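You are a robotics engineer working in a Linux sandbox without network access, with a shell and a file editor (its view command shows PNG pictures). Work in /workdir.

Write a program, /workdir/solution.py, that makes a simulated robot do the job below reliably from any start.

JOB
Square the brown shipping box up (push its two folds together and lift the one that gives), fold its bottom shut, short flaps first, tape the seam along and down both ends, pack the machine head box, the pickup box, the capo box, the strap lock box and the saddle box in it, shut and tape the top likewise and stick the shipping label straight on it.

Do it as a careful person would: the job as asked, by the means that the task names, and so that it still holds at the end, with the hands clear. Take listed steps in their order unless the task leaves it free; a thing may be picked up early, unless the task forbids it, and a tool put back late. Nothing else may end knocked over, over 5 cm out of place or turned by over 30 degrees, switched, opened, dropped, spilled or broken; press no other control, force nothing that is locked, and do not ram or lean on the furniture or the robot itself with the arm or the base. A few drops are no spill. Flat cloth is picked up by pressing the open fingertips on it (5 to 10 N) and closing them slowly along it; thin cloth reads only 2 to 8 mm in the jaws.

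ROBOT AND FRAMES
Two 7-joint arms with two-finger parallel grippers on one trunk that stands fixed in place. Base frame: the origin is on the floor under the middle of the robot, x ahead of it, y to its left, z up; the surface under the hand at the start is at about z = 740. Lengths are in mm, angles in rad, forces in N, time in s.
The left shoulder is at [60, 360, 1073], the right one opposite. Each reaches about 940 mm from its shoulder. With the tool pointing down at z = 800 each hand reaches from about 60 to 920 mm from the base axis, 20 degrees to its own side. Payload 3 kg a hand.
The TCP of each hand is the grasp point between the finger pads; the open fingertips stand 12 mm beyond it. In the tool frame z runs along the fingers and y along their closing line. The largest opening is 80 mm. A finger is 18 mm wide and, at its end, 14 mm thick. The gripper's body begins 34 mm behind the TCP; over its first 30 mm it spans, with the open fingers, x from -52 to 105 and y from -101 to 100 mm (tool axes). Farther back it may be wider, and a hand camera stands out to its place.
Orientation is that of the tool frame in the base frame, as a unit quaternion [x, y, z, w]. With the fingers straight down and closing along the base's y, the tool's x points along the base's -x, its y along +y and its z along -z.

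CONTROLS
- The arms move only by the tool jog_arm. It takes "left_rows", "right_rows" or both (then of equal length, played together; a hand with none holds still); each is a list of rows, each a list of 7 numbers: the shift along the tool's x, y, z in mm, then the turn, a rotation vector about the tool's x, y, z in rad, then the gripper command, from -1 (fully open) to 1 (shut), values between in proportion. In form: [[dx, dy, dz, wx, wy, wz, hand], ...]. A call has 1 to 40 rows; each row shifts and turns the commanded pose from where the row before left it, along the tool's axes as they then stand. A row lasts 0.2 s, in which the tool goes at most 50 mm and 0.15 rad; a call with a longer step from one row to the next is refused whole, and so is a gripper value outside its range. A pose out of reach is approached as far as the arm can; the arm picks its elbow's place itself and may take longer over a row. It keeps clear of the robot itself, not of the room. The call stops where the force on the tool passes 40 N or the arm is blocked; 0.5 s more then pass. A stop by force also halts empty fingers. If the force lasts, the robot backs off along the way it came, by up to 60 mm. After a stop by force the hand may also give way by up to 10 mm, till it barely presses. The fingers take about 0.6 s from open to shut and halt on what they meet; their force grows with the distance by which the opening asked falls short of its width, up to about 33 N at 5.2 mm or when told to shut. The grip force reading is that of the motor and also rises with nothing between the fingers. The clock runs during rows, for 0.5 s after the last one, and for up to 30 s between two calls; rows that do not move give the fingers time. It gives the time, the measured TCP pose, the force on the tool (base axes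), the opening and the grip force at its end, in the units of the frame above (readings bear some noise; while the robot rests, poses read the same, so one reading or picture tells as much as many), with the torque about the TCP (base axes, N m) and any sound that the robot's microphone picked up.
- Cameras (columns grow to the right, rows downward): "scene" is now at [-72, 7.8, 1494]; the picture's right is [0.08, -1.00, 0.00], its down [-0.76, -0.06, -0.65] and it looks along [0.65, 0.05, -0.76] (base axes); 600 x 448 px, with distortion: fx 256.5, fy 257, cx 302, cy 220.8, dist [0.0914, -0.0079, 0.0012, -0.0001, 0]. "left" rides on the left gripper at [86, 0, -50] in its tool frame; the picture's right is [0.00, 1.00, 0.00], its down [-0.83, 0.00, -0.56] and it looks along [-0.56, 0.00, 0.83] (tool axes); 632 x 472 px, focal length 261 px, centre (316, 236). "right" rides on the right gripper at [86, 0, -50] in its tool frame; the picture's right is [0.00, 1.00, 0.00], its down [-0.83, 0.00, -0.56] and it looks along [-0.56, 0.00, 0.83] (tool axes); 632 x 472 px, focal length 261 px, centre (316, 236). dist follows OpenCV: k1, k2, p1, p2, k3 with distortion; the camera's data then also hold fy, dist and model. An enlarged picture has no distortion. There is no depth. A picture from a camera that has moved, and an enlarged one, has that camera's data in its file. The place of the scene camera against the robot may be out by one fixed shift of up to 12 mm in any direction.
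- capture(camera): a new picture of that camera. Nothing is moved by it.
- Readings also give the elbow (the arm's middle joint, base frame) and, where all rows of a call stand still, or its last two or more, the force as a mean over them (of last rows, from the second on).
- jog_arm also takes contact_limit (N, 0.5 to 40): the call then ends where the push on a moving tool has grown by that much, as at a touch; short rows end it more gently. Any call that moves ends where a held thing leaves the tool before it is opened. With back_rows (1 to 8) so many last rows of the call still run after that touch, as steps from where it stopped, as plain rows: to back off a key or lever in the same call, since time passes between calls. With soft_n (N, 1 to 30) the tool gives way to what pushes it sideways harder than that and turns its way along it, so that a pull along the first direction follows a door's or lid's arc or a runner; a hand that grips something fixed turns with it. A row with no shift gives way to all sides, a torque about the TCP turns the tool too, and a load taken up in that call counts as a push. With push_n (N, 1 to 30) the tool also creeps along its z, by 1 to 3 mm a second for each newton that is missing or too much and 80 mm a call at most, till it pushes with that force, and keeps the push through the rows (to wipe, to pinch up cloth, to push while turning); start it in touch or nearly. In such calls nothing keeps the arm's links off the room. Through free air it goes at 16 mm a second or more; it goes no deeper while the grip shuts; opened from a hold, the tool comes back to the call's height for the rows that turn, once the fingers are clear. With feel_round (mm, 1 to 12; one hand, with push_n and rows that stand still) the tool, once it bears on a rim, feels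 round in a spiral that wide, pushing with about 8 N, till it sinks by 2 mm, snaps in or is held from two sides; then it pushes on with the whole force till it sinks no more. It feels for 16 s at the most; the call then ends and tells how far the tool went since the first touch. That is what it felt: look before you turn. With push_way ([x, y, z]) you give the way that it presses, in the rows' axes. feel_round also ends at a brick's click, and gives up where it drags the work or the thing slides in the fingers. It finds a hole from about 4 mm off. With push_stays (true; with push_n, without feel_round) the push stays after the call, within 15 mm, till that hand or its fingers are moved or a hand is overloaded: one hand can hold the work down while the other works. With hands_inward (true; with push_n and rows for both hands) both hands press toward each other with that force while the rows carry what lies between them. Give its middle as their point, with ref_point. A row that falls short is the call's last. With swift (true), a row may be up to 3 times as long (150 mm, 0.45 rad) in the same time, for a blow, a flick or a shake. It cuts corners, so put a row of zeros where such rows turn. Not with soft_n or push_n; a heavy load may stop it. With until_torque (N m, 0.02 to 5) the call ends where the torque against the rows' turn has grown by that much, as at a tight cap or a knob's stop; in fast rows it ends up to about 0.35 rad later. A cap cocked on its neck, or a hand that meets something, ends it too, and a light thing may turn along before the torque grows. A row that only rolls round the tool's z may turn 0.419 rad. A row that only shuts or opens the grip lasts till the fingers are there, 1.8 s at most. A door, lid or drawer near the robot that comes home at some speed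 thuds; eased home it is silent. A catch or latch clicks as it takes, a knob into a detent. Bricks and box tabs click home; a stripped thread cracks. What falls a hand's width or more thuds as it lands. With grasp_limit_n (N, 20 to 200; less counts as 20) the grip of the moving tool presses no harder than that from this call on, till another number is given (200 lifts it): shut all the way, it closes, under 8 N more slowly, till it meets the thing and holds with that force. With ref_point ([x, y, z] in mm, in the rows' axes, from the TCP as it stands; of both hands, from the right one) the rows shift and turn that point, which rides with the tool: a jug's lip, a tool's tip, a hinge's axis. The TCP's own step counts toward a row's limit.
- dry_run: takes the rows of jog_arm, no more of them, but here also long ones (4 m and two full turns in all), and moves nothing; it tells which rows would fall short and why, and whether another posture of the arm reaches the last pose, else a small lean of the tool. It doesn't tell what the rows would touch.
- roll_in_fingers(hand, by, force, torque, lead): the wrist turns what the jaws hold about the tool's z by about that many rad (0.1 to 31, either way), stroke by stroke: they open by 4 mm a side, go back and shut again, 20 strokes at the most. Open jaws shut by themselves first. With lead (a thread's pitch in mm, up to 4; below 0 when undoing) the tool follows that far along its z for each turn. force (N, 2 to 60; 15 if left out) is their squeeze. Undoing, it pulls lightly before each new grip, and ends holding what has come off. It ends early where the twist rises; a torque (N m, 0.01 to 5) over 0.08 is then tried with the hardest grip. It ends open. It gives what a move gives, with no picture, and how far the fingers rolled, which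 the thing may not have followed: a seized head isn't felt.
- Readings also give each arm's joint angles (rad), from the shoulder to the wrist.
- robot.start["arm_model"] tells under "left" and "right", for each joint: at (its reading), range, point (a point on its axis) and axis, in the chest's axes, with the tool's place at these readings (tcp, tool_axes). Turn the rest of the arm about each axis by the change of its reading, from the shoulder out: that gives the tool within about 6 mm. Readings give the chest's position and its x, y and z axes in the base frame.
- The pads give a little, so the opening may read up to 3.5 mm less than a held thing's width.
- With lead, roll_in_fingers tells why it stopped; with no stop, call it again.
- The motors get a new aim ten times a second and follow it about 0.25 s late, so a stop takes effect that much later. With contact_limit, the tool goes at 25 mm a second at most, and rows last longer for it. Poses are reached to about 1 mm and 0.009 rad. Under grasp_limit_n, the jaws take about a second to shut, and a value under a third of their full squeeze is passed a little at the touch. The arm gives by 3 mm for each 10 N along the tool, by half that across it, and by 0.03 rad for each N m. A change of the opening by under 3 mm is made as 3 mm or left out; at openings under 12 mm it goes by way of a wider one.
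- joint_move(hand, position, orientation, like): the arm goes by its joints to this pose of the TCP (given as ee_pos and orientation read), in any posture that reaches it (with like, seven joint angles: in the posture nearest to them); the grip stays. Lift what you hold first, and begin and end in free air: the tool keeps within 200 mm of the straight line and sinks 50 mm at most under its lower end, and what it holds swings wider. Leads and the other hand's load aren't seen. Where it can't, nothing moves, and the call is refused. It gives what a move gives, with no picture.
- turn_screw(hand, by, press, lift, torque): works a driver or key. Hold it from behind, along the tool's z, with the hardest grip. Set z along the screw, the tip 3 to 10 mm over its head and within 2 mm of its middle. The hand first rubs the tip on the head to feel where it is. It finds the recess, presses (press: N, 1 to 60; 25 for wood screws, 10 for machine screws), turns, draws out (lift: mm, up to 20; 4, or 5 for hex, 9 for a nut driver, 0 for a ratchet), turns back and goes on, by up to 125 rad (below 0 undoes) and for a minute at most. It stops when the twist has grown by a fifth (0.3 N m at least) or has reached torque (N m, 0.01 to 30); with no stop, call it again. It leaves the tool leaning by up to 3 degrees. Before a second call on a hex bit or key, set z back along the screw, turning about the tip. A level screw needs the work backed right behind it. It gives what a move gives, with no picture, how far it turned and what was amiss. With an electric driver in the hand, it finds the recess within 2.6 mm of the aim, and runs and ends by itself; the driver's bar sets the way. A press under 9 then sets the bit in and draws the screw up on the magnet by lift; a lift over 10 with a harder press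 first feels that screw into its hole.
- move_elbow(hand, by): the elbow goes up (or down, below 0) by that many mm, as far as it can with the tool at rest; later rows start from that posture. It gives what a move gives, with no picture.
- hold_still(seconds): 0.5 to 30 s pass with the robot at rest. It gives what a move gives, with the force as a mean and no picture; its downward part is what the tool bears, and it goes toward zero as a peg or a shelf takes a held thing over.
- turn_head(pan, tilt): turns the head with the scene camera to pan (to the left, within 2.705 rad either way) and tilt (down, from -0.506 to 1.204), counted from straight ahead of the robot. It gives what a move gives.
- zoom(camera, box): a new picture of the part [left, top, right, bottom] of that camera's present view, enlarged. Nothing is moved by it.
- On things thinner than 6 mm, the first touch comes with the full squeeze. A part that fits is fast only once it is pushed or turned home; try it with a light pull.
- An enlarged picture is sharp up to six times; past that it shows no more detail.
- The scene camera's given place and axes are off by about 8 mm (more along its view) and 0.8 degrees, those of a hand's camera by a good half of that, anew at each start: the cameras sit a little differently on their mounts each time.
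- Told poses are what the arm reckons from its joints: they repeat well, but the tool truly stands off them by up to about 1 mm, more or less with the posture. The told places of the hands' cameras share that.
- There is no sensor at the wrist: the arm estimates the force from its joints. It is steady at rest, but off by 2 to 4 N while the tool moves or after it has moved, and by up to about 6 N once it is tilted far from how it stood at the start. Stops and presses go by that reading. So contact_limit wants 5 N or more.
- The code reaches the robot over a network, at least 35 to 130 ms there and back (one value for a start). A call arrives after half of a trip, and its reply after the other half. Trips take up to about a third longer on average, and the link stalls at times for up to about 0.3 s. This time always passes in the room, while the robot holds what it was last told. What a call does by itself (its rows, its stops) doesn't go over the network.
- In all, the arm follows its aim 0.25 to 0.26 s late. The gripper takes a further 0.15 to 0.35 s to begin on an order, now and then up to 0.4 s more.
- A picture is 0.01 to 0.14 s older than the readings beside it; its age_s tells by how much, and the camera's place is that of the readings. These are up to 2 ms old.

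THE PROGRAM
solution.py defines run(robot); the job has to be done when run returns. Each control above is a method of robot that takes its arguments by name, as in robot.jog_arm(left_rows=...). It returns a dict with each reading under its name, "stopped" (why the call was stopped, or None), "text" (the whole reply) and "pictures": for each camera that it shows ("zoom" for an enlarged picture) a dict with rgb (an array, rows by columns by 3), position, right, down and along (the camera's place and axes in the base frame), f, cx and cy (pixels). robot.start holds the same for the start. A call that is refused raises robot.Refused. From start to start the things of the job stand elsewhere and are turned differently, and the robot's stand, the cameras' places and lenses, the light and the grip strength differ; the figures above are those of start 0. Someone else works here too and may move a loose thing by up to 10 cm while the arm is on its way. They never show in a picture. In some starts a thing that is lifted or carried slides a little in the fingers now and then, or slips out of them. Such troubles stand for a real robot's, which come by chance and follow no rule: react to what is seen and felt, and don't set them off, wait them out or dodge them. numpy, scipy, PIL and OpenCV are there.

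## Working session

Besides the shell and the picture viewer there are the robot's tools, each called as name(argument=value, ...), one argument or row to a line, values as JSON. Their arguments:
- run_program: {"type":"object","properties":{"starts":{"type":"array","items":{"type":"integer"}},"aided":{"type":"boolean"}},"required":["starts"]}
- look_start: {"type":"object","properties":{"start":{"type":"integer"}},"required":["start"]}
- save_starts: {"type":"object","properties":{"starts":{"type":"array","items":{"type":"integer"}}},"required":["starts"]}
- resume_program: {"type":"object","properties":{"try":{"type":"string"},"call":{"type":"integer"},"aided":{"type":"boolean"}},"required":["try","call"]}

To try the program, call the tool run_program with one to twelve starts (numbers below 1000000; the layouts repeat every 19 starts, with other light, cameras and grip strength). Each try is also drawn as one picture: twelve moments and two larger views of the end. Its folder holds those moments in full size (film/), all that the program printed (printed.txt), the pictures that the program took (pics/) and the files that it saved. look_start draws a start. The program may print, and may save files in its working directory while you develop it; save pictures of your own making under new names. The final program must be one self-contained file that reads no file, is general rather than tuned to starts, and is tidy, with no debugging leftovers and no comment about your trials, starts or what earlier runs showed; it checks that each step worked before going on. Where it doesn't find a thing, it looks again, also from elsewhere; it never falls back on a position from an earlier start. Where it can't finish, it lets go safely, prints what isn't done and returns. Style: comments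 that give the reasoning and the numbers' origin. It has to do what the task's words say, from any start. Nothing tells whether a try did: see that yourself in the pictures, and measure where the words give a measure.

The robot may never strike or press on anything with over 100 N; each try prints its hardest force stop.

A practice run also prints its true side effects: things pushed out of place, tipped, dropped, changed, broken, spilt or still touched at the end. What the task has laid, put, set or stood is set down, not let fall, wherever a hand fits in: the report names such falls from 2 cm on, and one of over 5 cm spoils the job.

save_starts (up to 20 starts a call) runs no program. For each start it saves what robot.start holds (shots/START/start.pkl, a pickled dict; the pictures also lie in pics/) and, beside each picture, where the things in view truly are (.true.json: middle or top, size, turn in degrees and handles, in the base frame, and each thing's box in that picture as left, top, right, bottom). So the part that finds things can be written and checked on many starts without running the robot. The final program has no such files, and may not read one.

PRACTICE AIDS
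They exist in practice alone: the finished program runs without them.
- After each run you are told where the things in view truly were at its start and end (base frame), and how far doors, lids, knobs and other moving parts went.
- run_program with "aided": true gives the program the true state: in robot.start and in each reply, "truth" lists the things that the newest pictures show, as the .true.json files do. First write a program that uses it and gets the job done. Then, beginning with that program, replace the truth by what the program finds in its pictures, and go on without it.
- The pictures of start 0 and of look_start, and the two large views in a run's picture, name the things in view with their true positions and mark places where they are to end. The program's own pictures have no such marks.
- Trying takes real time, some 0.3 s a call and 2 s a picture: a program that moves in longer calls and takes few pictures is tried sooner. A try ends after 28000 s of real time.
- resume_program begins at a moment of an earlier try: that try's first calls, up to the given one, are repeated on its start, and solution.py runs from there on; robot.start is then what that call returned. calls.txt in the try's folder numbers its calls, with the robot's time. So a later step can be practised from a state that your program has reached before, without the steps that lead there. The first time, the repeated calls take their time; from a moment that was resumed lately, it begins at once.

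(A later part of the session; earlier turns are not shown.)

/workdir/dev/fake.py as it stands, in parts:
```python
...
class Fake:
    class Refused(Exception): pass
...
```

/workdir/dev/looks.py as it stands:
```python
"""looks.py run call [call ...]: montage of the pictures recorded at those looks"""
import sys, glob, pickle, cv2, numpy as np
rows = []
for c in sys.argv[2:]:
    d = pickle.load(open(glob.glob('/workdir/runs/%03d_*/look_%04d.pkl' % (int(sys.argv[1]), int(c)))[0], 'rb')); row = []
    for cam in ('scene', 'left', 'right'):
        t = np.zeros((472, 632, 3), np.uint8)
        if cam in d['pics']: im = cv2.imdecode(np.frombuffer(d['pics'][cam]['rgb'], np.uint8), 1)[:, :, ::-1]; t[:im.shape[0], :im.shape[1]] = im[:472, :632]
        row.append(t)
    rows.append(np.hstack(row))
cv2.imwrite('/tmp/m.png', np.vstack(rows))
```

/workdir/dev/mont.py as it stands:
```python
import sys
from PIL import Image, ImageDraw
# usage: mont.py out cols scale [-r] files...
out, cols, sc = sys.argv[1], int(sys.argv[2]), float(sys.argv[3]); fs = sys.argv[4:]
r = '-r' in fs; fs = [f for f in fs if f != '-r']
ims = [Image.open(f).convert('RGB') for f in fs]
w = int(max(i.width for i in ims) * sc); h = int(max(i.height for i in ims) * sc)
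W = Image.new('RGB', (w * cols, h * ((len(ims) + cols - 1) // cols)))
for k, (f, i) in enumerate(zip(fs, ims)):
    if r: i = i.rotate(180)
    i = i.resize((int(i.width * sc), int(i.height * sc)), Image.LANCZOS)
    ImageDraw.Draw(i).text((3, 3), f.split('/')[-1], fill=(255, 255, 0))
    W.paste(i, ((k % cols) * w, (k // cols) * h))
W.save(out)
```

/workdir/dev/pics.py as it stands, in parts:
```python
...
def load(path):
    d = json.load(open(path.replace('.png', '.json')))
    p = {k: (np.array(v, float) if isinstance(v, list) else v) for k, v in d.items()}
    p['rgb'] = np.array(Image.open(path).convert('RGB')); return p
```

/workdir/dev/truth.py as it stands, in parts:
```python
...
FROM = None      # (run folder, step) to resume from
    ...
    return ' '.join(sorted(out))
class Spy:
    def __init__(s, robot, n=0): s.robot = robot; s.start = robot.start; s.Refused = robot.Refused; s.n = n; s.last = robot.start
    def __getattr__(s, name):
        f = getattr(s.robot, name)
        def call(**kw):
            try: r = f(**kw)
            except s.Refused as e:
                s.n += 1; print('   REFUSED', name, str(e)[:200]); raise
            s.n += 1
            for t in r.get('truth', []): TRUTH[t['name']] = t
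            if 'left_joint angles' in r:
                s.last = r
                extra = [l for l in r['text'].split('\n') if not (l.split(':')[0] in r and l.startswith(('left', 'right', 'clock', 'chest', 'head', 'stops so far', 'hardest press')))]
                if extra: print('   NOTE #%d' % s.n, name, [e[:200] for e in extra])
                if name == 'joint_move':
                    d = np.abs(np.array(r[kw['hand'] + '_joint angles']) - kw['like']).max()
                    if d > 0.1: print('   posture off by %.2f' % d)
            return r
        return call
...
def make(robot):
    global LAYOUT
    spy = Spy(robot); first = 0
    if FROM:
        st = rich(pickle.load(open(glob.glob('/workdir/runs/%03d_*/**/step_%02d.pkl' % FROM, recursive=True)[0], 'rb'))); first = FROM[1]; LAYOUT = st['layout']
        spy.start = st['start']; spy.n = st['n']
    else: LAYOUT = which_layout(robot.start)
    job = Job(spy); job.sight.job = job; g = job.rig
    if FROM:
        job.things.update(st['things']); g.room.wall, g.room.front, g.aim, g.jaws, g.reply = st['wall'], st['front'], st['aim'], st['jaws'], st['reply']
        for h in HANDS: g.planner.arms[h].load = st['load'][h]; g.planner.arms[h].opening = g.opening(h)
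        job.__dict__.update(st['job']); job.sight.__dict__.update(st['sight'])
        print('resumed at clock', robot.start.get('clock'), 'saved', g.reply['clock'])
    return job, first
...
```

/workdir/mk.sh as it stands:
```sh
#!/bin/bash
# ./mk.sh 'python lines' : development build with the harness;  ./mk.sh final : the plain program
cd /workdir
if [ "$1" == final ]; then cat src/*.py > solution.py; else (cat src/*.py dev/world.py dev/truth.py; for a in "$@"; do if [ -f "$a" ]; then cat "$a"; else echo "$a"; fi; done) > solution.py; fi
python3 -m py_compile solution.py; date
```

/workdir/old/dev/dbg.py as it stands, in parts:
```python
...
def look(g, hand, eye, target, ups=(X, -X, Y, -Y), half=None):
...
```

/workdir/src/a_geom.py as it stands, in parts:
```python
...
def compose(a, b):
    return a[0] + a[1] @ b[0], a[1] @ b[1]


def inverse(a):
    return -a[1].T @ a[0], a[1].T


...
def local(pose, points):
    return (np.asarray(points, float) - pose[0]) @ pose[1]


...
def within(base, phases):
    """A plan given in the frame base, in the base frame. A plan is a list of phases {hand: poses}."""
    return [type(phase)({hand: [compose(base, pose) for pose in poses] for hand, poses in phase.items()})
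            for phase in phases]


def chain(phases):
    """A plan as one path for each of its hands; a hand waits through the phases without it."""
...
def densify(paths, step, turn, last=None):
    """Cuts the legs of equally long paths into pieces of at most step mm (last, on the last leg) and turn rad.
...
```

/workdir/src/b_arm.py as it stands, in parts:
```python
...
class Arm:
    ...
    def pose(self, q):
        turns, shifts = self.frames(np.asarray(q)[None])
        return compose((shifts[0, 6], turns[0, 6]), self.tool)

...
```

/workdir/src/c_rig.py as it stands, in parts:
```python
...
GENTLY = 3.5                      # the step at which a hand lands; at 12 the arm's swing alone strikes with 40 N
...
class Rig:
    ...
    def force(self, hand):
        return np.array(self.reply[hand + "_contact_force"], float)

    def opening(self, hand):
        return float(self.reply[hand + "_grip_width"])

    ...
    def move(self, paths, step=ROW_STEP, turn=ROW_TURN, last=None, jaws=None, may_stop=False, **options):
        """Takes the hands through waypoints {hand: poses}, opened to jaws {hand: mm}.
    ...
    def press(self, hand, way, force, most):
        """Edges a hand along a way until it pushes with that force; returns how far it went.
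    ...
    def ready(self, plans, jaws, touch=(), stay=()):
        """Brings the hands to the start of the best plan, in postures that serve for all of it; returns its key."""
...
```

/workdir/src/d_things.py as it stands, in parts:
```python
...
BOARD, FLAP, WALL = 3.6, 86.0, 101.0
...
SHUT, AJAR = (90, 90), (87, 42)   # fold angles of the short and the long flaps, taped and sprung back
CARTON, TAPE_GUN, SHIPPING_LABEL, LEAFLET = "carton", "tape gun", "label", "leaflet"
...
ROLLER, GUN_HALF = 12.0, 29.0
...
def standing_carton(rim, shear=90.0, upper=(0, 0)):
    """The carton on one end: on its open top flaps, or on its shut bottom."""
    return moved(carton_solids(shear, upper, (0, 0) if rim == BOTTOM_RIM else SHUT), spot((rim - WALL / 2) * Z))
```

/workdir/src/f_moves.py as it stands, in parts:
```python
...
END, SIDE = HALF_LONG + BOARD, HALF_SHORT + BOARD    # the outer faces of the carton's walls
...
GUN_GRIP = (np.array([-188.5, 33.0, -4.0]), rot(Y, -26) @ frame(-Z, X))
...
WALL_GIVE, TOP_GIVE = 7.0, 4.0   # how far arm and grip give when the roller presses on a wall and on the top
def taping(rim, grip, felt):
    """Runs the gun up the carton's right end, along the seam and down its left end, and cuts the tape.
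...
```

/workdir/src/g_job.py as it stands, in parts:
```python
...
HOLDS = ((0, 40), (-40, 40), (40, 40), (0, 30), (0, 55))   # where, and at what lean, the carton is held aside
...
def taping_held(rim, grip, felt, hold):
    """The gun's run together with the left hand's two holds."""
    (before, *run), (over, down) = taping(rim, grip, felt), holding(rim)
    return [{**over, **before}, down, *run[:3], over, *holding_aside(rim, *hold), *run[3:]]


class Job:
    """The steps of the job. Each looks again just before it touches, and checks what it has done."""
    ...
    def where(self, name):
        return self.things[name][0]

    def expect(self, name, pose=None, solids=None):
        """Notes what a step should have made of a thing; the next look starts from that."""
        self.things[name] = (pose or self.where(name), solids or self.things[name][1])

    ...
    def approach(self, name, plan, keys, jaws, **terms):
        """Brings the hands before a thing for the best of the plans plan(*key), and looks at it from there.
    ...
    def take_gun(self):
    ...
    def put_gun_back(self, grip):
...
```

run_program(
  starts=[6,3,4],
  aided=true,
)

```text
start 6: the program ran to its end; ended at 26 s after 23 calls; force stops 0; side effects: post label is still touched; picture: runs/071_start6/film.png
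truly, at the start (base frame, mm): brown shipping box middle [535.0, 171.0, 742.0], turned -90.0 degrees; machine head box middle [726.0, 376.0, 759.0], turned -90.0 degrees; brown shipping box inside top [490.0, 171.0, 829.0], turned -90.0 degrees; pickup box middle [411.0, 440.0, 758.0], turned -83.0 degrees; capo box middle [594.0, 447.0, 754.0], turned -87.0 degrees; strap lock box middle [798.0, 248.0, 755.0], turned -62.0 degrees; saddle box middle [821.0, 36.0, 752.0], turned -68.0 degrees; shipping label middle [680.0, -380.0, 815.0], turned -90.0 degrees; brown shipping box back wall middle [535.0, -1.0, 752.0], turned to 178.0 degrees (shut 90.0, open 0.0); red tape gun middle [548.0, -216.0, 769.0], turned 2.0 degrees; brown shipping box back bottom flap middle [441.0, -1.0, 752.0], turned to 0.0 degrees (shut 90.0, open 0.0); brown shipping box back top flap middle [629.0, -1.0, 752.0], turned to 0.0 degrees (shut 90.0, open 0.0); brown shipping box left bottom flap middle [445.0, 200.0, 749.0], turned to 0.0 degrees (shut 90.0, open 0.0); brown shipping box front bottom flap middle [441.0, 171.0, 742.0], turned to 0.0 degrees (shut 90.0, open 0.0); brown shipping box left wall middle [535.0, 200.0, 749.0], turned to 2.0 degrees (shut 90.0, open 0.0); brown shipping box front top flap middle [629.0, 171.0, 742.0], turned to 0.0 degrees (shut 90.0, open 0.0)
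truly, at the end (base frame, mm): brown shipping box middle [535.0, 171.0, 742.0], turned -90.0 degrees; machine head box middle [726.0, 376.0, 759.0], turned -90.0 degrees; brown shipping box inside top [490.0, 171.0, 829.0], turned -90.0 degrees; pickup box middle [411.0, 440.0, 758.0], turned -83.0 degrees; capo box middle [594.0, 447.0, 754.0], turned -87.0 degrees; strap lock box middle [798.0, 248.0, 755.0], turned -62.0 degrees; saddle box middle [821.0, 36.0, 752.0], turned -68.0 degrees; shipping label middle [704.0, -381.0, 928.0], turned -90.0 degrees; label feeder middle [706.0, -380.0, 777.0], turned -90.0 degrees; red tape gun middle [548.0, -216.0, 769.0], turned 2.0 degrees; bass pickup middle [880.0, -520.0, 753.0], turned -90.0 degrees; bass pickup middle [660.0, -635.0, 753.0], turned -90.0 degrees; rusty bass pickup middle [1020.0, -520.0, 753.0], turned -90.0 degrees; scrap tray middle [670.0, -745.0, 752.0], turned -90.0 degrees; bass pickguard middle [890.0, -695.0, 749.0], turned -90.0 degrees; brown shipping box back top flap middle [629.0, -1.0, 752.0], turned to 0.0 degrees (shut 90.0, open 0.0)
truly, parts that move: brown shipping box back wall turns from 90 (shut) to 0 (open) degrees: 178 at the start, 178 to 178 on the way, 178 at the end; brown shipping box back bottom flap turns from 90 (shut) to 0 (open) degrees: 0 at the start, 0 to 0 on the way, 0 at the end; brown shipping box back top flap turns from 90 (shut) to 0 (open) degrees: 0 at the start, 0 to 0 on the way, 0 at the end; brown shipping box left bottom flap turns from 90 (shut) to 0 (open) degrees: 0 at the start, 0 to 0 on the way, 0 at the end; brown shipping box front bottom flap turns from 90 (shut) to 0 (open) degrees: 0 at the start, 0 to 0 on the way, 0 at the end; brown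 shipping box left wall turns from 90 (shut) to 0 (open) degrees: 2 at the start, 2 to 2 on the way, 2 at the end; brown shipping box front top flap turns from 90 (shut) to 0 (open) degrees: 0 at the start, 0 to 0 on the way, 0 at the end; brown shipping box left top flap turns from 90 (shut) to 0 (open) degrees: 0 at the start, 0 to 0 on the way, 0 at the end
   plan (1,) 1.5
     7 #4 key = self.ready({key: within(befo r F[ 1.2  0.2 -1.3] d[-0.3  0.4  0. ] w39.9
   look #7 label moved [0. 0.] 0.0 
    10 #8 move(chain([over, under]), step=20 r F[-0.2 -0.2 -0.5] d[-0.8 -0.3 -0.3] w39.9
    11 #10 move(pinch, step=4, jaws={"right": r F[-3.2  0.7  0. ] d[-1.6 -0.1  0.2] w20.5
    12 #12 for w in (16, 12, 8, 4, 0): grip({ r F[-0.9 -0.2 -0.3] d[-1.2  0.2  0.4] w16.5
    14 #14 for w in (16, 12, 8, 4, 0): grip({ r F[-0.7  0.   0.4] d[-0.5  0.3 -0.3] w11.6
    15 #16 for w in (16, 12, 8, 4, 0): grip({ r F[ 0.3  0.5 -1.2] d[-0.8  0.4 -0.1] w7.6
    17 #18 for w in (16, 12, 8, 4, 0): grip({ r F[11.1 -0.9  3. ] d[3.9 0.4 3.1] w2.0
    19 #20 for w in (16, 12, 8, 4, 0): grip({ r F[6.2 0.6 8.9] d[2.9 0.2 4.6] w0.3
    26 #22 move(peel, step=5); shot()         r F[ 0.  -0.8 -1.8] d[-0.5 -0.2 -0.7] w0.3

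start 3: the program ran to its end; ended at 21 s after 15 calls; force stops 0; side effects: post label is still touched; picture: runs/071_start3/film.png
truly, at the start (base frame, mm): brown shipping box middle [535.0, 171.0, 742.0], turned -90.0 degrees; machine head box middle [510.0, 380.0, 759.0], turned -86.0 degrees; brown shipping box inside top [490.0, 171.0, 829.0], turned -90.0 degrees; pickup box middle [407.0, 358.0, 758.0], turned 89.0 degrees; capo box middle [626.0, 448.0, 754.0], turned -21.0 degrees; strap lock box middle [722.0, 413.0, 755.0], turned -74.0 degrees; saddle box middle [731.0, 27.0, 752.0], turned -78.0 degrees; shipping label middle [680.0, -380.0, 815.0], turned -90.0 degrees; brown shipping box back wall middle [535.0, -1.0, 752.0], turned to 178.0 degrees (shut 90.0, open 0.0); brown shipping box back top flap middle [629.0, -1.0, 752.0], turned to 0.0 degrees (shut 90.0, open 0.0); brown shipping box back bottom flap middle [441.0, -1.0, 752.0], turned to 0.0 degrees (shut 90.0, open 0.0); red tape gun middle [548.0, -216.0, 769.0], turned 2.0 degrees; brown shipping box left bottom flap middle [445.0, 200.0, 749.0], turned to 0.0 degrees (shut 90.0, open 0.0); brown shipping box left wall middle [535.0, 200.0, 749.0], turned to 2.0 degrees (shut 90.0, open 0.0); brown shipping box front bottom flap middle [441.0, 171.0, 742.0], turned to 0.0 degrees (shut 90.0, open 0.0); brown shipping box front top flap middle [629.0, 171.0, 742.0], turned to 0.0 degrees (shut 90.0, open 0.0)
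truly, at the end (base frame, mm): brown shipping box middle [535.0, 171.0, 742.0], turned -90.0 degrees; machine head box middle [510.0, 380.0, 759.0], turned -86.0 degrees; brown shipping box inside top [490.0, 171.0, 829.0], turned -90.0 degrees; pickup box middle [407.0, 358.0, 758.0], turned 89.0 degrees; capo box middle [626.0, 448.0, 754.0], turned -21.0 degrees; strap lock box middle [722.0, 413.0, 755.0], turned -74.0 degrees; saddle box middle [731.0, 27.0, 752.0], turned -78.0 degrees; shipping label middle [703.0, -381.0, 931.0], turned -90.0 degrees; label feeder middle [706.0, -380.0, 777.0], turned -90.0 degrees; red tape gun middle [548.0, -216.0, 769.0], turned 2.0 degrees; bass pickup middle [880.0, -520.0, 753.0], turned -90.0 degrees; bass pickup middle [660.0, -635.0, 753.0], turned -90.0 degrees; rusty bass pickup middle [1020.0, -520.0, 753.0], turned -90.0 degrees; scrap tray middle [670.0, -745.0, 752.0], turned -90.0 degrees; bass pickguard middle [890.0, -695.0, 749.0], turned -90.0 degrees; brown shipping box back top flap middle [629.0, -1.0, 752.0], turned to 0.0 degrees (shut 90.0, open 0.0)
truly, parts that move: brown shipping box back wall turns from 90 (shut) to 0 (open) degrees: 178 at the start, 178 to 178 on the way, 178 at the end; brown shipping box back top flap turns from 90 (shut) to 0 (open) degrees: 0 at the start, 0 to 0 on the way, 0 at the end; brown shipping box back bottom flap turns from 90 (shut) to 0 (open) degrees: 0 at the start, 0 to 0 on the way, 0 at the end; brown shipping box left bottom flap turns from 90 (shut) to 0 (open) degrees: 0 at the start, 0 to 0 on the way, 0 at the end; brown shipping box left wall turns from 90 (shut) to 0 (open) degrees: 2 at the start, 2 to 2 on the way, 2 at the end; brown shipping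 box front bottom flap turns from 90 (shut) to 0 (open) degrees: 0 at the start, 0 to 0 on the way, 0 at the end; brown shipping box front top flap turns from 90 (shut) to 0 (open) degrees: 0 at the start, 0 to 0 on the way, 0 at the end; brown shipping box left top flap turns from 90 (shut) to 0 (open) degrees: 0 at the start, 0 to 0 on the way, 0 at the end
   plan (1,) 1.5
     8 #4 key = self.ready({key: within(befo r F[0.2 0.6 0.8] d[-0.1  0.1 -0.1] w40.0
   look #7 label moved [0. 0.] 0.0 
    10 #8 move(chain([over, under]), step=20 r F[-1.6  0.2  0.8] d[-0.3  0.  -1. ] w40.0
    12 #10 move(pinch, step=4, jaws={"right": r F[-0.6  1.3  0.1] d[-0.5  0.  -0.6] w20.0
    14 #12 elif LAYOUT == 3: grip({"right": 0 r F[2.8 0.7 7.5] d[2.  0.3 2.8] w0.4
    21 #14 move(peel, step=5); shot()         r F[0.3 1.4 0.3] d[-0.1 -0.3 -0.3] w0.4

start 4: the program ran to its end; ended at 20 s after 15 calls; force stops 0; side effects: post label is still touched; picture: runs/071_start4/film.png
truly, at the start (base frame, mm): brown shipping box middle [535.0, 171.0, 742.0], turned -90.0 degrees; machine head box middle [512.0, 434.0, 759.0], turned 79.0 degrees; brown shipping box inside top [490.0, 171.0, 829.0], turned -90.0 degrees; pickup box middle [399.0, 355.0, 758.0], turned 1.0 degrees; capo box middle [590.0, 375.0, 754.0], turned -92.0 degrees; strap lock box middle [669.0, 386.0, 755.0], turned -107.0 degrees; saddle box middle [809.0, 172.0, 752.0], turned -24.0 degrees; shipping label middle [680.0, -380.0, 815.0], turned -90.0 degrees; brown shipping box back bottom flap middle [441.0, -1.0, 752.0], turned to 0.0 degrees (shut 90.0, open 0.0); brown shipping box back wall middle [535.0, -1.0, 752.0], turned to 178.0 degrees (shut 90.0, open 0.0); brown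 shipping box back top flap middle [629.0, -1.0, 752.0], turned to 0.0 degrees (shut 90.0, open 0.0); red tape gun middle [548.0, -216.0, 769.0], turned 2.0 degrees; brown shipping box left wall middle [535.0, 200.0, 749.0], turned to 2.0 degrees (shut 90.0, open 0.0); brown shipping box front bottom flap middle [441.0, 171.0, 742.0], turned to 0.0 degrees (shut 90.0, open 0.0); brown shipping box left bottom flap middle [445.0, 200.0, 749.0], turned to 0.0 degrees (shut 90.0, open 0.0); brown shipping box left top flap middle [626.0, 200.0, 749.0], turned to 0.0 degrees (shut 90.0, open 0.0)
truly, at the end (base frame, mm): brown shipping box middle [535.0, 171.0, 742.0], turned -90.0 degrees; machine head box middle [512.0, 434.0, 759.0], turned 79.0 degrees; brown shipping box inside top [490.0, 171.0, 829.0], turned -90.0 degrees; pickup box middle [399.0, 355.0, 758.0], turned 1.0 degrees; capo box middle [590.0, 375.0, 754.0], turned -92.0 degrees; strap lock box middle [669.0, 386.0, 755.0], turned -107.0 degrees; saddle box middle [809.0, 172.0, 752.0], turned -24.0 degrees; shipping label middle [708.0, -380.0, 922.0], turned -90.0 degrees; label feeder middle [706.0, -380.0, 777.0], turned -90.0 degrees; red tape gun middle [548.0, -216.0, 769.0], turned 2.0 degrees; bass pickup middle [880.0, -520.0, 753.0], turned -90.0 degrees; bass pickup middle [660.0, -635.0, 753.0], turned -90.0 degrees; rusty bass pickup middle [1020.0, -520.0, 753.0], turned -90.0 degrees; scrap tray middle [670.0, -745.0, 752.0], turned -90.0 degrees; brown shipping box back top flap middle [629.0, -1.0, 752.0], turned to 0.0 degrees (shut 90.0, open 0.0); bass pickguard middle [890.0, -695.0, 749.0], turned -90.0 degrees
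truly, parts that move: brown shipping box back bottom flap turns from 90 (shut) to 0 (open) degrees: 0 at the start, 0 to 0 on the way, 0 at the end; brown shipping box back wall turns from 90 (shut) to 0 (open) degrees: 178 at the start, 178 to 178 on the way, 178 at the end; brown shipping box back top flap turns from 90 (shut) to 0 (open) degrees: 0 at the start, 0 to 0 on the way, 0 at the end; brown shipping box left wall turns from 90 (shut) to 0 (open) degrees: 2 at the start, 2 to 2 on the way, 2 at the end; brown shipping box front bottom flap turns from 90 (shut) to 0 (open) degrees: 0 at the start, 0 to 0 on the way, 0 at the end; brown shipping box left bottom flap turns from 90 (shut) to 0 (open) degrees: 0 at the start, 0 to 0 on the way, 0 at the end; brown shipping box left top flap turns from 90 (shut) to 0 (open) degrees: 0 at the start, 0 to 0 on the way, 0 at the end; brown shipping box front top flap turns from 90 (shut) to 0 (open) degrees: 0 at the start, 0 to 0 on the way, 0 at the end
   plan (1,) 1.5
     8 #4 key = self.ready({key: within(befo r F[ 2.3  1.5 -0.4] d[ 0.   0.  -0.2] w39.9
   look #7 label moved [0. 0.] 0.0 
    10 #8 move(chain([over, under]), step=20 r F[ 2.1  1.3 -0.7] d[-0.4  0.2 -0.5] w39.9
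    12 #10 move(pinch, step=4, jaws={"right": r F[ 0.6  1.  -2.2] d[-0.3 -0.4 -0.6] w20.1
    14 #12 else: grip({"right": 0}); shot()   r F[2.3 1.6 7.6] d[ 1.  -0.2  4.2] w4.2
    20 #14 move(peel, step=5); shot()         r F[ 1.5  1.4 -0.9] d[-0.4 -0.2 -0.2] w0.3
```

```bash
cd /workdir && python3 dev/looks.py 70 424 433; cp /tmp/m.png /tmp/a.png; python3 dev/mont.py /tmp/m.png 4 0.7 $(ls runs/071_start6/pics/*zoom*.png | sort -V | tail -n 8); grep -h heard runs/068_start6/printed.txt | cut -c1-120
```

```text
   NOTE #112 jog_arm ['heard: rip, rip']
   NOTE #115 jog_arm ['heard: rip']
   NOTE #117 jog_arm ['heard: rip']
   NOTE #122 jog_arm ['heard: rip, rip, rip, rip, rip']
   NOTE #123 jog_arm ['heard: rip']
   NOTE #124 jog_arm ['heard: rip']
   NOTE #125 jog_arm ['heard: snap']
```

View /tmp/a.png

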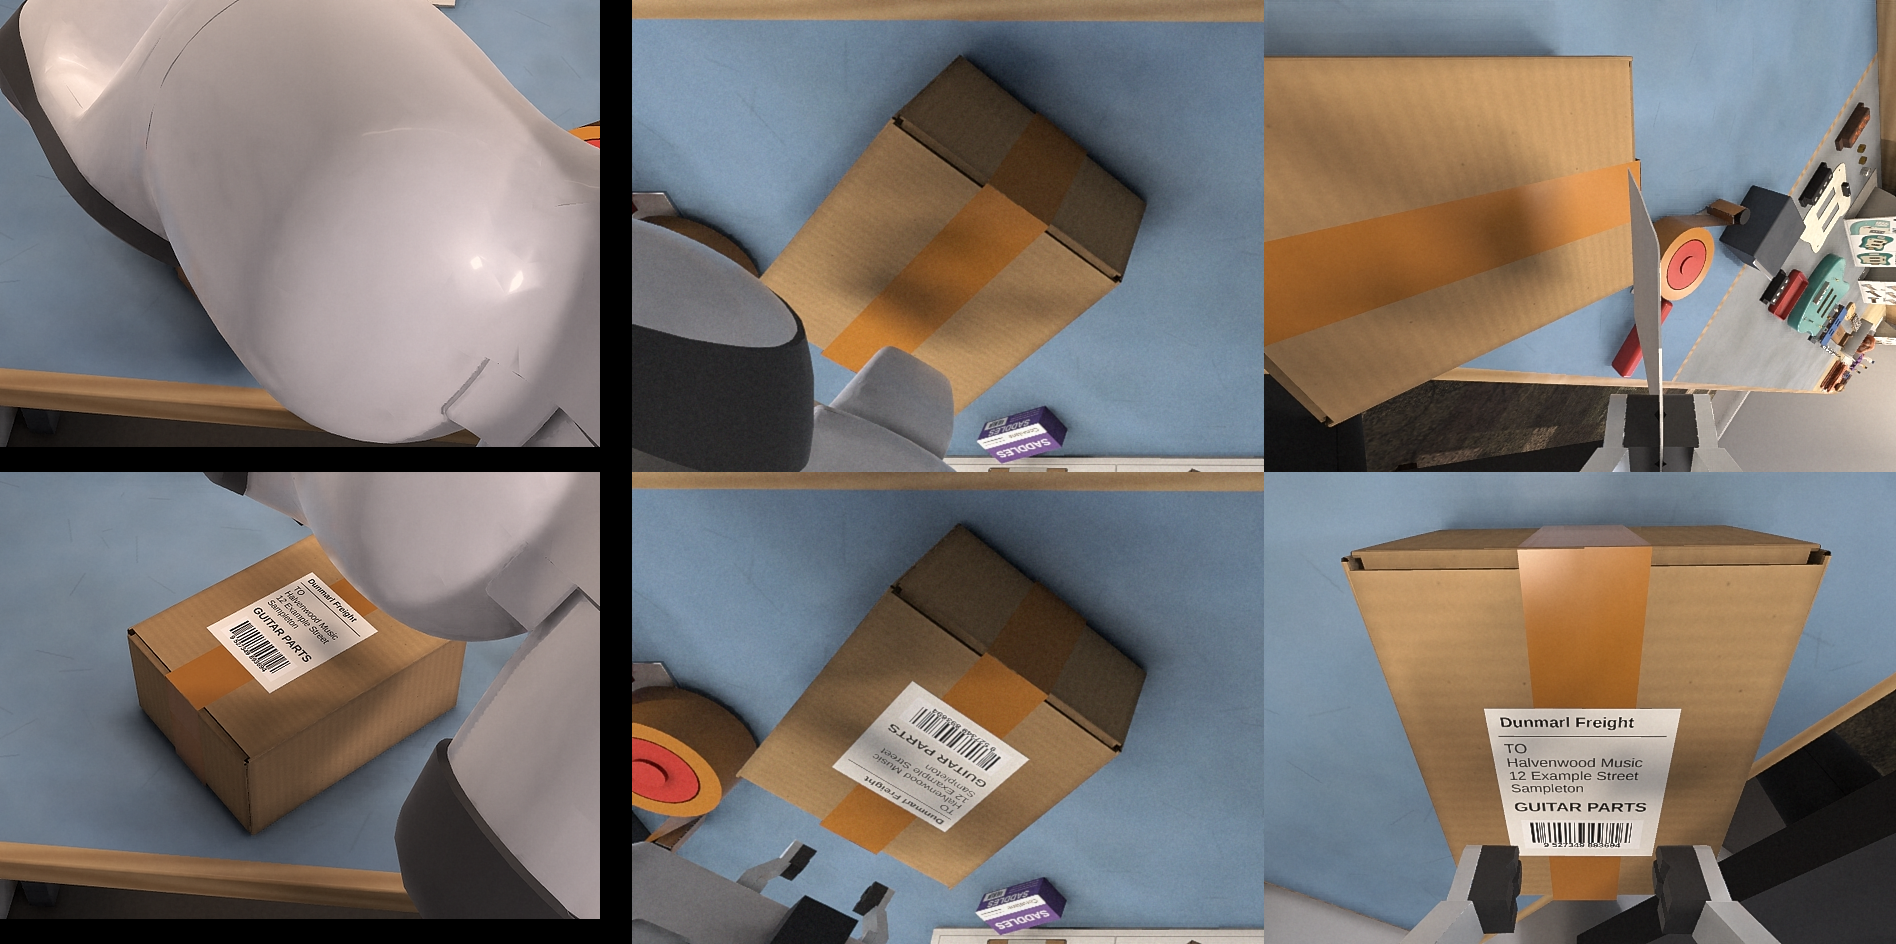

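View /tmp/m.png

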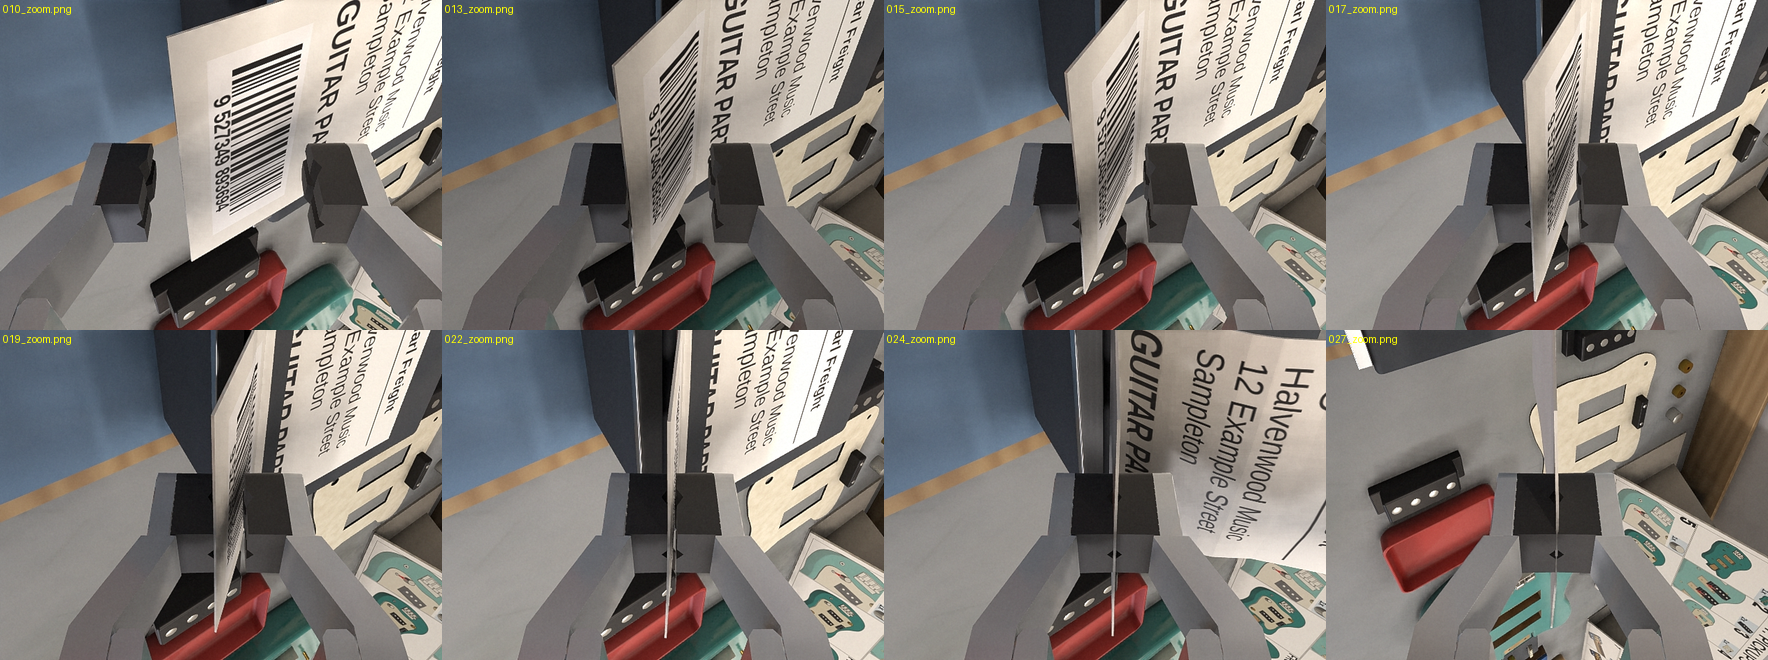

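```bash
cd /workdir && grep -l -i leaflet -r runs/00*/solution.py runs/01*/solution.py 2>/dev/null | head -3; ls runs | head -8; ls runs/001*/pics runs/002*/pics | head -60
```

```text
runs/008_start6/solution.py
runs/009_start6/solution.py
runs/010_start6/solution.py
002_start0
003_start0
004_start3
005_start6
006_start6
007_start6
008_start6
009_start6
runs/002_start0/pics:
008_zoom.png
011_right.png
012_zoom.png
016_zoom.pngls: cannot access 'runs/001*/pics': No such file or directory
```

```bash
cd /workdir && python3 dev/mont.py /tmp/m.png 2 1.3 runs/002_start0/pics/*.png
```

```text
(no output)
```

View /tmp/m.png

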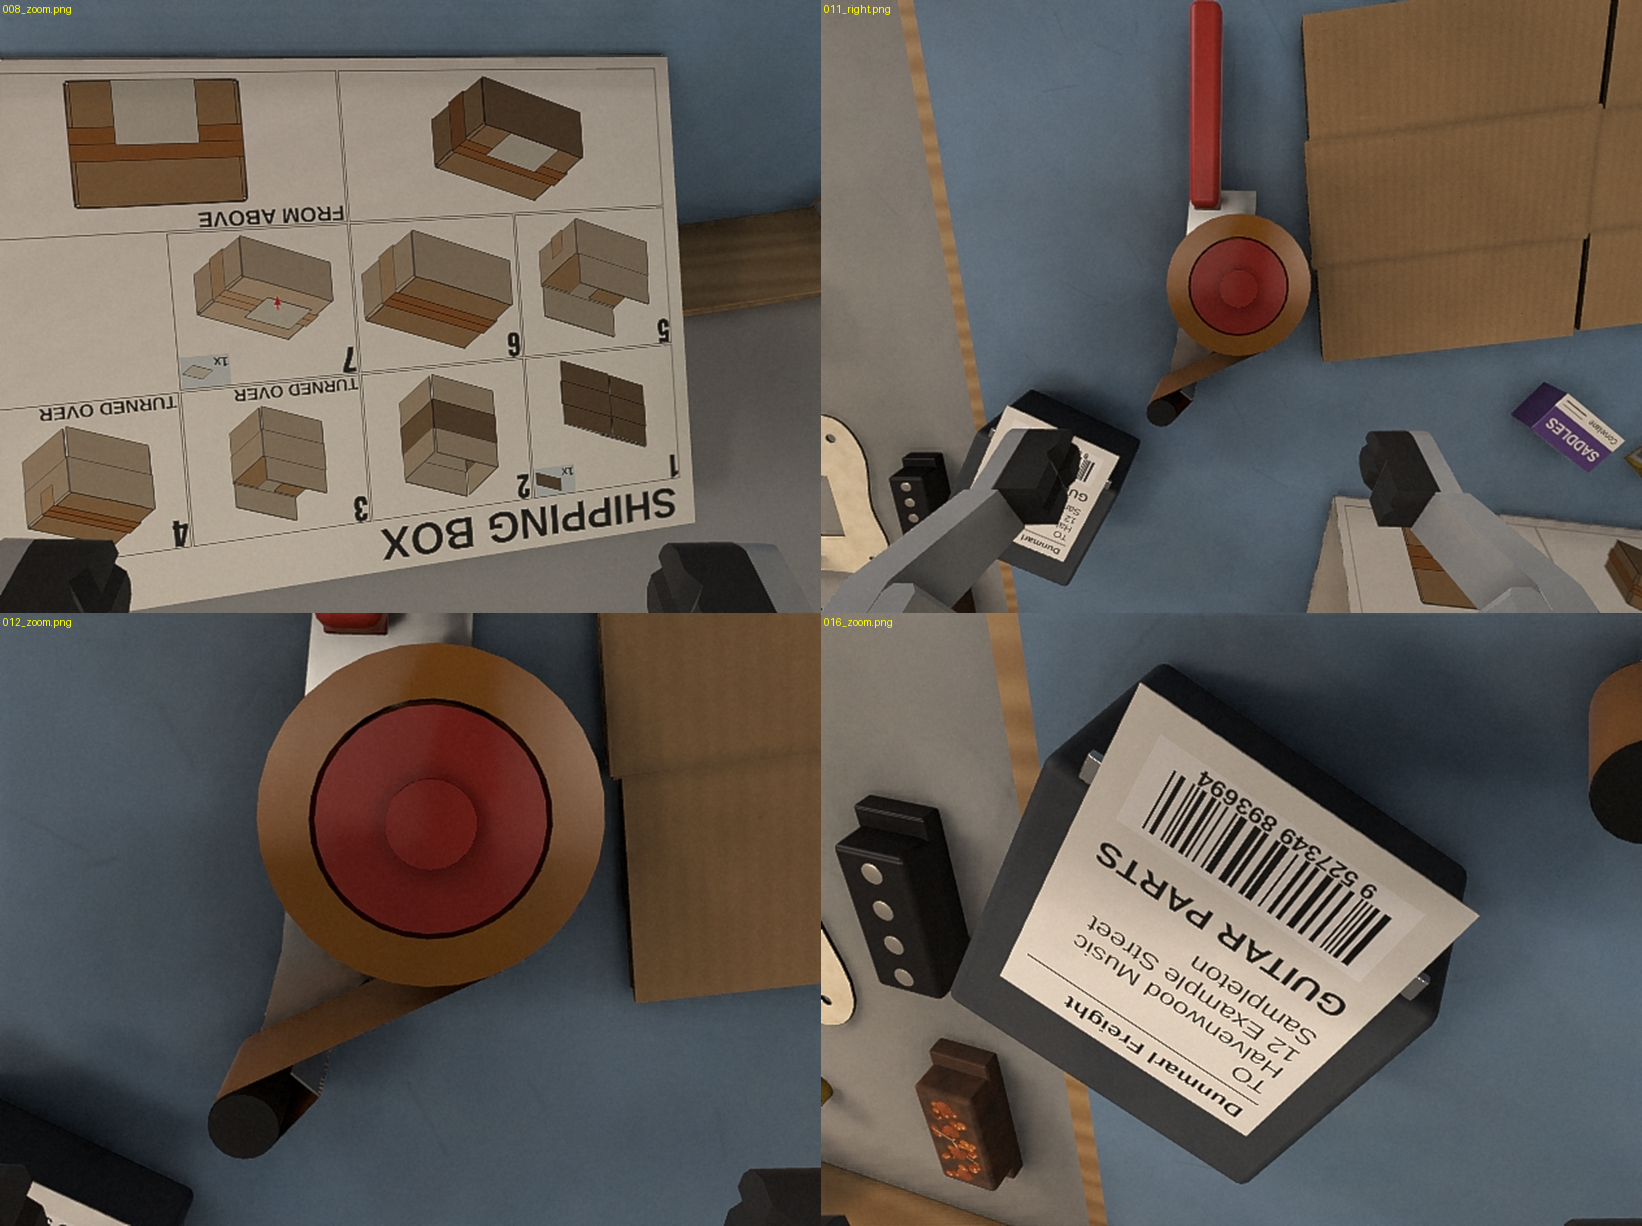

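```bash
cd /workdir && grep -A12 "go(1, 10)" runs/068_start6/printed.txt | cut -c1-40,80-150 | head -14; grep -E "go\([2-8]" runs/068_start6/printed.txt | cut -c1-200; cat dev/tape_base.py | head -30
```

```text
   194 #102 go(1, 10)                   9] w78.2 | r F[ 0.5 -1.1 -5.4] d[-0.6 -0.4 -0.2] w22.1
   196 #103 feel(-X, 4.5, 6 + WALL_GIVE)9] w78.2 | r F[ 0.8 -1.2 -4.8] d[ 0.2 -0.7  0.5] w22.1
   196 #104 feel(-X, 4.5, 6 + WALL_GIVE)9] w78.5 | r F[ 1.9 -1.2 -4.9] d[-0.3 -0.5  0.1] w22.1
   197 #105 feel(-X, 4.5, 6 + WALL_GIVE)9] w78.5 | r F[ 1.9 -1.5 -3.9] d[-0.5 -0.6 -0.3] w22.1
   198 #106 feel(-X, 4.5, 6 + WALL_GIVE)9] w78.5 | r F[ 1.4 -1.8 -4.6] d[ 0.5 -0.5  0.4] w22.1
   199 #107 feel(-X, 4.5, 6 + WALL_GIVE)9] w78.5 | r F[ 1.  -1.7 -5.2] d[ 0.2 -0.2  0.4] w22.1
   200 #108 feel(-X, 4.5, 6 + WALL_GIVE)9] w78.5 | r F[ 2.1 -2.3 -5.1] d[ 0.3 -0.6  0.6] w22.1
   201 #109 feel(-X, 4.5, 6 + WALL_GIVE)9] w78.5 | r F[ 2.2 -3.2 -5.2] d[ 0.6 -0.7  0.9] w22.1
   202 #110 feel(-X, 4.5, 6 + WALL_GIVE)9] w78.5 | r F[ 2.7 -4.3 -4.6] d[ 1.3 -1.4  0.9] w22.1
   203 #111 feel(-X, 4.5, 6 + WALL_GIVE)9] w78.5 | r F[ 3.8 -4.8 -4.7] d[ 1.5 -2.6  1. ] w22.1
   NOTE #112 jog_arm ['heard: rip, rip']
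   213 #113 go(2, 5)                    9] w78.5 | r F[ 0.8 -1.3 -4.8] d[-0.3 -1.2 -0.3] w22.1
   214 #114 feel(-Z, 10, 4 + TOP_GIVE)  9] w78.5 | r F[ 0.9 -1.5 -3.7] d[-0.6 -1.1  0.6] w22.1
   213 #113 go(2, 5)                           l F[ 1.5 -1.  20.9] d[1.1 1.  7.9] w78.5 | r F[ 0.8 -1.3 -4.8] d[-0.3 -1.2 -0.3] w22.1
   218 #117 go(3, 6)                           l F[ 2.7 -2.  19.7] d[1.1 0.9 7.9] w78.5 | r F[ 1.3 -1.7  4.9] d[-0.3 -1.6  3.5] w22.1
   232 #122 go(4, 10)                          l F[-4.7  5.1 19.5] d[0.7 0.5 8. ] w79.9 | r F[ 0.8 -1.6  2. ] d[-0.4 -1.2  1.5] w22.1
   239 #123 go(5, 5)                           l F[-3.   3.3 19.1] d[0.9 0.  8.1] w79.9 | r F[-4.6  3.4 -7. ] d[-3.1  0.3  0.4] w22.4
   242 #124 go(6, 5)                           l F[-2.1  2.6 18.9] d[ 1.2 -0.3  8.1] w79.9 | r F[-3.5  1.8 -6.6] d[-3.1 -0.1  0.8] w23.4
   247 #125 go(7, 4)                           l F[-2.2  2.5 18.9] d[ 1.2 -0.3  8.1] w79.9 | r F[-0.7  1.7 -5.1] d[-1.5 -1.4  1.6] w22.4
   249 #126 go(8, 8)                           l F[-2.2  2.3 19.4] d[ 1.2 -0.3  8.1] w79.9 | r F[ 0.1 -0.5 -5.4] d[-0.5 -1.6  0.4] w22.4
def setup(robot):
    job, first = make(robot); g = job.rig; g.reply = robot.start; TRACE[0] = False
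    carton = rich(pickle.load(open('/workdir/runs/057_start6/look_0104.pkl', 'rb')))['true']; job.expect(CARTON, carton, standing_carton(BOTTOM_RIM, upper=SHUT)); del job.things[TAPE_GUN]
    g.aim['left'] = shifted(g.pose('left'), -np.array([0.7, 0.5, 6.2])); g.jaws['left'] = 80; g.jaws['right'] = 0; high = BOTTOM_RIM + BOARD
    nominal = within(carton, taping(BOTTOM_RIM, GUN_GRIP, np.zeros(3)))[4]['right'][-1]
    g.aim['right'] = (g.pose('right')[0] - [-1, -1.2, 1.5], nominal[1]); felt = local(carton, g.aim['right'][0]) - local(carton, nominal[0]); print('felt', felt)
    def gun(point, rake, part=np.zeros(3)): return compose(carton, compose(tool_at(point + felt, rot(Y, rake) @ np.column_stack([-Z, X, -Y]), part), GUN_GRIP))
    global edge, wall, seam, cut, go, shot
    edge = lambda angle, out, rake: gun(np.array([-END, 0, high]) + (ROLLER + out) * slope(angle), rake)
    wall = lambda down, out, rake: gun(np.array([-(END + ROLLER + out), 0, high - down]), rake)
    seam = lambda x, out, rake: gun(np.array([x, 0, high + ROLLER + out]), rake)
    cut = lambda down, out, rake: gun(np.array([-END - out, 0, high - down]), rake, BLADE)
    def go(tag, *poses, step=4):
        g.move({'right': [*poses, poses[-1]]}, step=step, turn=0.08); G = compose(g.pose('right'), inverse(GUN_GRIP)); E = [-END, 0, high]
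        print('%-10s F%s T%s w%.1f roller %s blade %s' % (tag, g.force('right') @ carton[1], np.round(np.array(g.reply['right_torque']) @ carton[1] * 100), g.opening('right'), local(carton, G[0]) - E, local(carton, place(G, BLADE)) - E))
    def shot(cam='scene'): job.sight.picture(cam, place(carton, [-END, 0, high - 30] + CORNERS * 45))
    return job, g
def viewer(job, g):
    carton = job.where(CARTON); g.move({'left': [shifted(g.pose('left'), 40 * Z)]}); g.grip({'left': 0})
    plans = {(a, l): within(carton, [{'left': [holder(BOTTOM_RIM, -98, 70, h, rot(Z, a) @ Y, l)]} for h in (40, -6)]) for a in (28, 20) for l in (20, 30)}
    job.carry('right', GUN_GRIP, GUN_BALLS)
    k = g.ready(plans, {}, [CARTON], stay=['right']); g.move(plans[k][1], step=10); print(g.force('left'))
def viewer(job, g):
    carton = job.where(CARTON); g.move({'left': [shifted(g.pose('left'), 40 * Z)]}); g.grip({'left': 0})
    plans = {(a, l, x): within(carton, [{'left': [holder(BOTTOM_RIM, x, 74, h, rot(Z, a) @ Y, l)]} for h in (25, -6)]) for a, x in ((25, -98), (15, -105), (25, -80), (5, -105)) for l in (30, 42, 55)}
    g.planner.arms['right'].load = []
    k = g.ready(plans, {}, [CARTON], stay=['right']); g.move(plans[k][1], step=10); print(g.force('left'))
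```

```bash
cd /workdir && df -h /workdir | tail -1; du -sh runs; python3 - <<'E'
def sub(f,a,b):
    s=open(f).read(); assert s.count(a)==1,(f,a,s.count(a)); open(f,'w').write(s.replace(a,b))
sub('dev/truth.py','''        def call(**kw):
            try: r = f(**kw)
            except s.Refused as e:
                s.n += 1; print('   REFUSED', name, str(e)[:200]); raise
            s.n += 1
''','''        def call(**kw):
            if s.n + 1 in s.old:
                was, r = s.old[s.n + 1]; assert was == name, ('replay differs', s.n + 1, was, name); r = unpack(r)
            else:
                try: r = f(**kw)
                except s.Refused as e: r = str(e)
            s.n += 1; pickle.dump((s.n, name, packed(r)), s.log); s.log.flush()
            if isinstance(r, str): print('   REFUSED', name, r[:200]); raise s.Refused(r)
''')
sub('dev/truth.py','''s.n = n; s.last = robot.start''','''s.n = n; s.last = robot.start; s.log = open('log.pkl', 'wb'); s.old = {n: x for n, x in read_log(REPLAY[0]).items() if n <= REPLAY[1]} if REPLAY else {}''')
sub('dev/truth.py','''class Spy:''','''REPLAY = None    # (run, call): feed that run's replies up to the call
def run_dir(run): return glob.glob('/workdir/runs/%03d_start%s' % (run if isinstance(run, tuple) else (run, '*')))[0]
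def packed(r):
    if isinstance(r, str): return r
    return dict(r, pictures={c: dict(p, rgb=cv2.imencode('.png', np.ascontiguousarray(p['rgb']))[1].tobytes()) for c, p in r.get('pictures', {}).items()})
def unpack(r):
    if isinstance(r, str): return r
    return dict(r, pictures={c: dict(p, rgb=cv2.imdecode(np.frombuffer(p['rgb'], np.uint8), 1)) for c, p in r.get('pictures', {}).items()})
def read_log(run):
    out = {}
    with open(run_dir(run) + '/log.pkl', 'rb') as f:
        while True:
            try: n, name, r = pickle.load(f)
            except EOFError: return out
            out[n] = (name, r)
class Spy:''')
sub('dev/truth.py','''glob.glob('/workdir/runs/%03d_*/**/step_%02d.pkl' % FROM, recursive=True)[0]''','''run_dir(FROM[0]) + '/step_%02d.pkl' % FROM[1]''')
E
cat > /tmp/t.py <<'E'
FINE = {2, 5, 6, 7}
def fine_move(rig, path, step, carton, grip, rim):
    dense = densify({'right': [rig.aim['right']] + path}, step, 0.08)[0]['right']
    for i in range(0, len(dense), 2):
        TRACE[0] = False; rig.move({'right': dense[i:i + 2]}); TRACE[0] = True
        G = compose(rig.aim['right'], inverse(grip)); p = local(carton, G[0]); M = local(carton, compose(rig.pose('right'), inverse(grip))[0])
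        print('     #%d aim out %.1f up %.1f meas %.1f %.1f F%s w%.1f' % (rig.robot.n, abs(p[0]) - END - ROLLER, p[2] - rim - BOARD, abs(M[0]) - END - ROLLER, M[2] - rim - BOARD, rig.force('right') @ carton[1], rig.opening('right')))
def tape_seam(self, rim):
    rig = self.rig; self.take_gun(); felt = np.zeros(3)
    hold, (over, down, *_) = self.approach(CARTON, lambda *hold: taping_held(rim, GUN_GRIP, felt, hold), HOLDS, {"left": 80})
    carton, grip = self.where(CARTON), GUN_GRIP
    def go(phase, step):
        path = within(carton, taping(rim, grip, felt))[phase]
        if phase in FINE: fine_move(rig, path['right'], step, carton, grip, rim)
        else: rig.move(path, step=step, turn=0.08)
    def feel(way, force, expected):
        felt[:] += (rig.press("right", carton[1] @ way, force, expected + 10) - expected) * way; print('felt', felt)
    rig.move(chain([over, down]), step=12, last=GENTLY)
    self.expect(CARTON, solids=standing_carton(rim, upper=SHUT))
    go(1, 10); feel(-X, 4.5, 6 + WALL_GIVE); go(2, 5); rig.robot.capture(camera='right'); feel(-Z, 10, 4 + TOP_GIVE); go(3, 6)
    rig.move({"left": over["left"]}, step=25)
    plans = {key: within(carton, taping_held(rim, grip, felt, key))[6:] for key in (hold, *HOLDS)}
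    over, down, *_ = plans[rig.ready(plans, {}, [CARTON], stay=["right"])]
    rig.move(down, step=15, last=GENTLY)
    go(4, 10); go(5, 5); go(6, 5); go(7, 4); go(8, 8); rig.move(over); self.sight.look(CARTON)
    self.put_gun_back(grip); self.sight.look(CARTON)
Job.tape_seam = tape_seam
E
./mk.sh 'aid()' 'FROM=(70,14)' 'UNTIL=14' /tmp/t.py
```

```text
/dev/vda        252G  2.2G   80G   3% /
679M	runs
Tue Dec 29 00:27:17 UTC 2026
```

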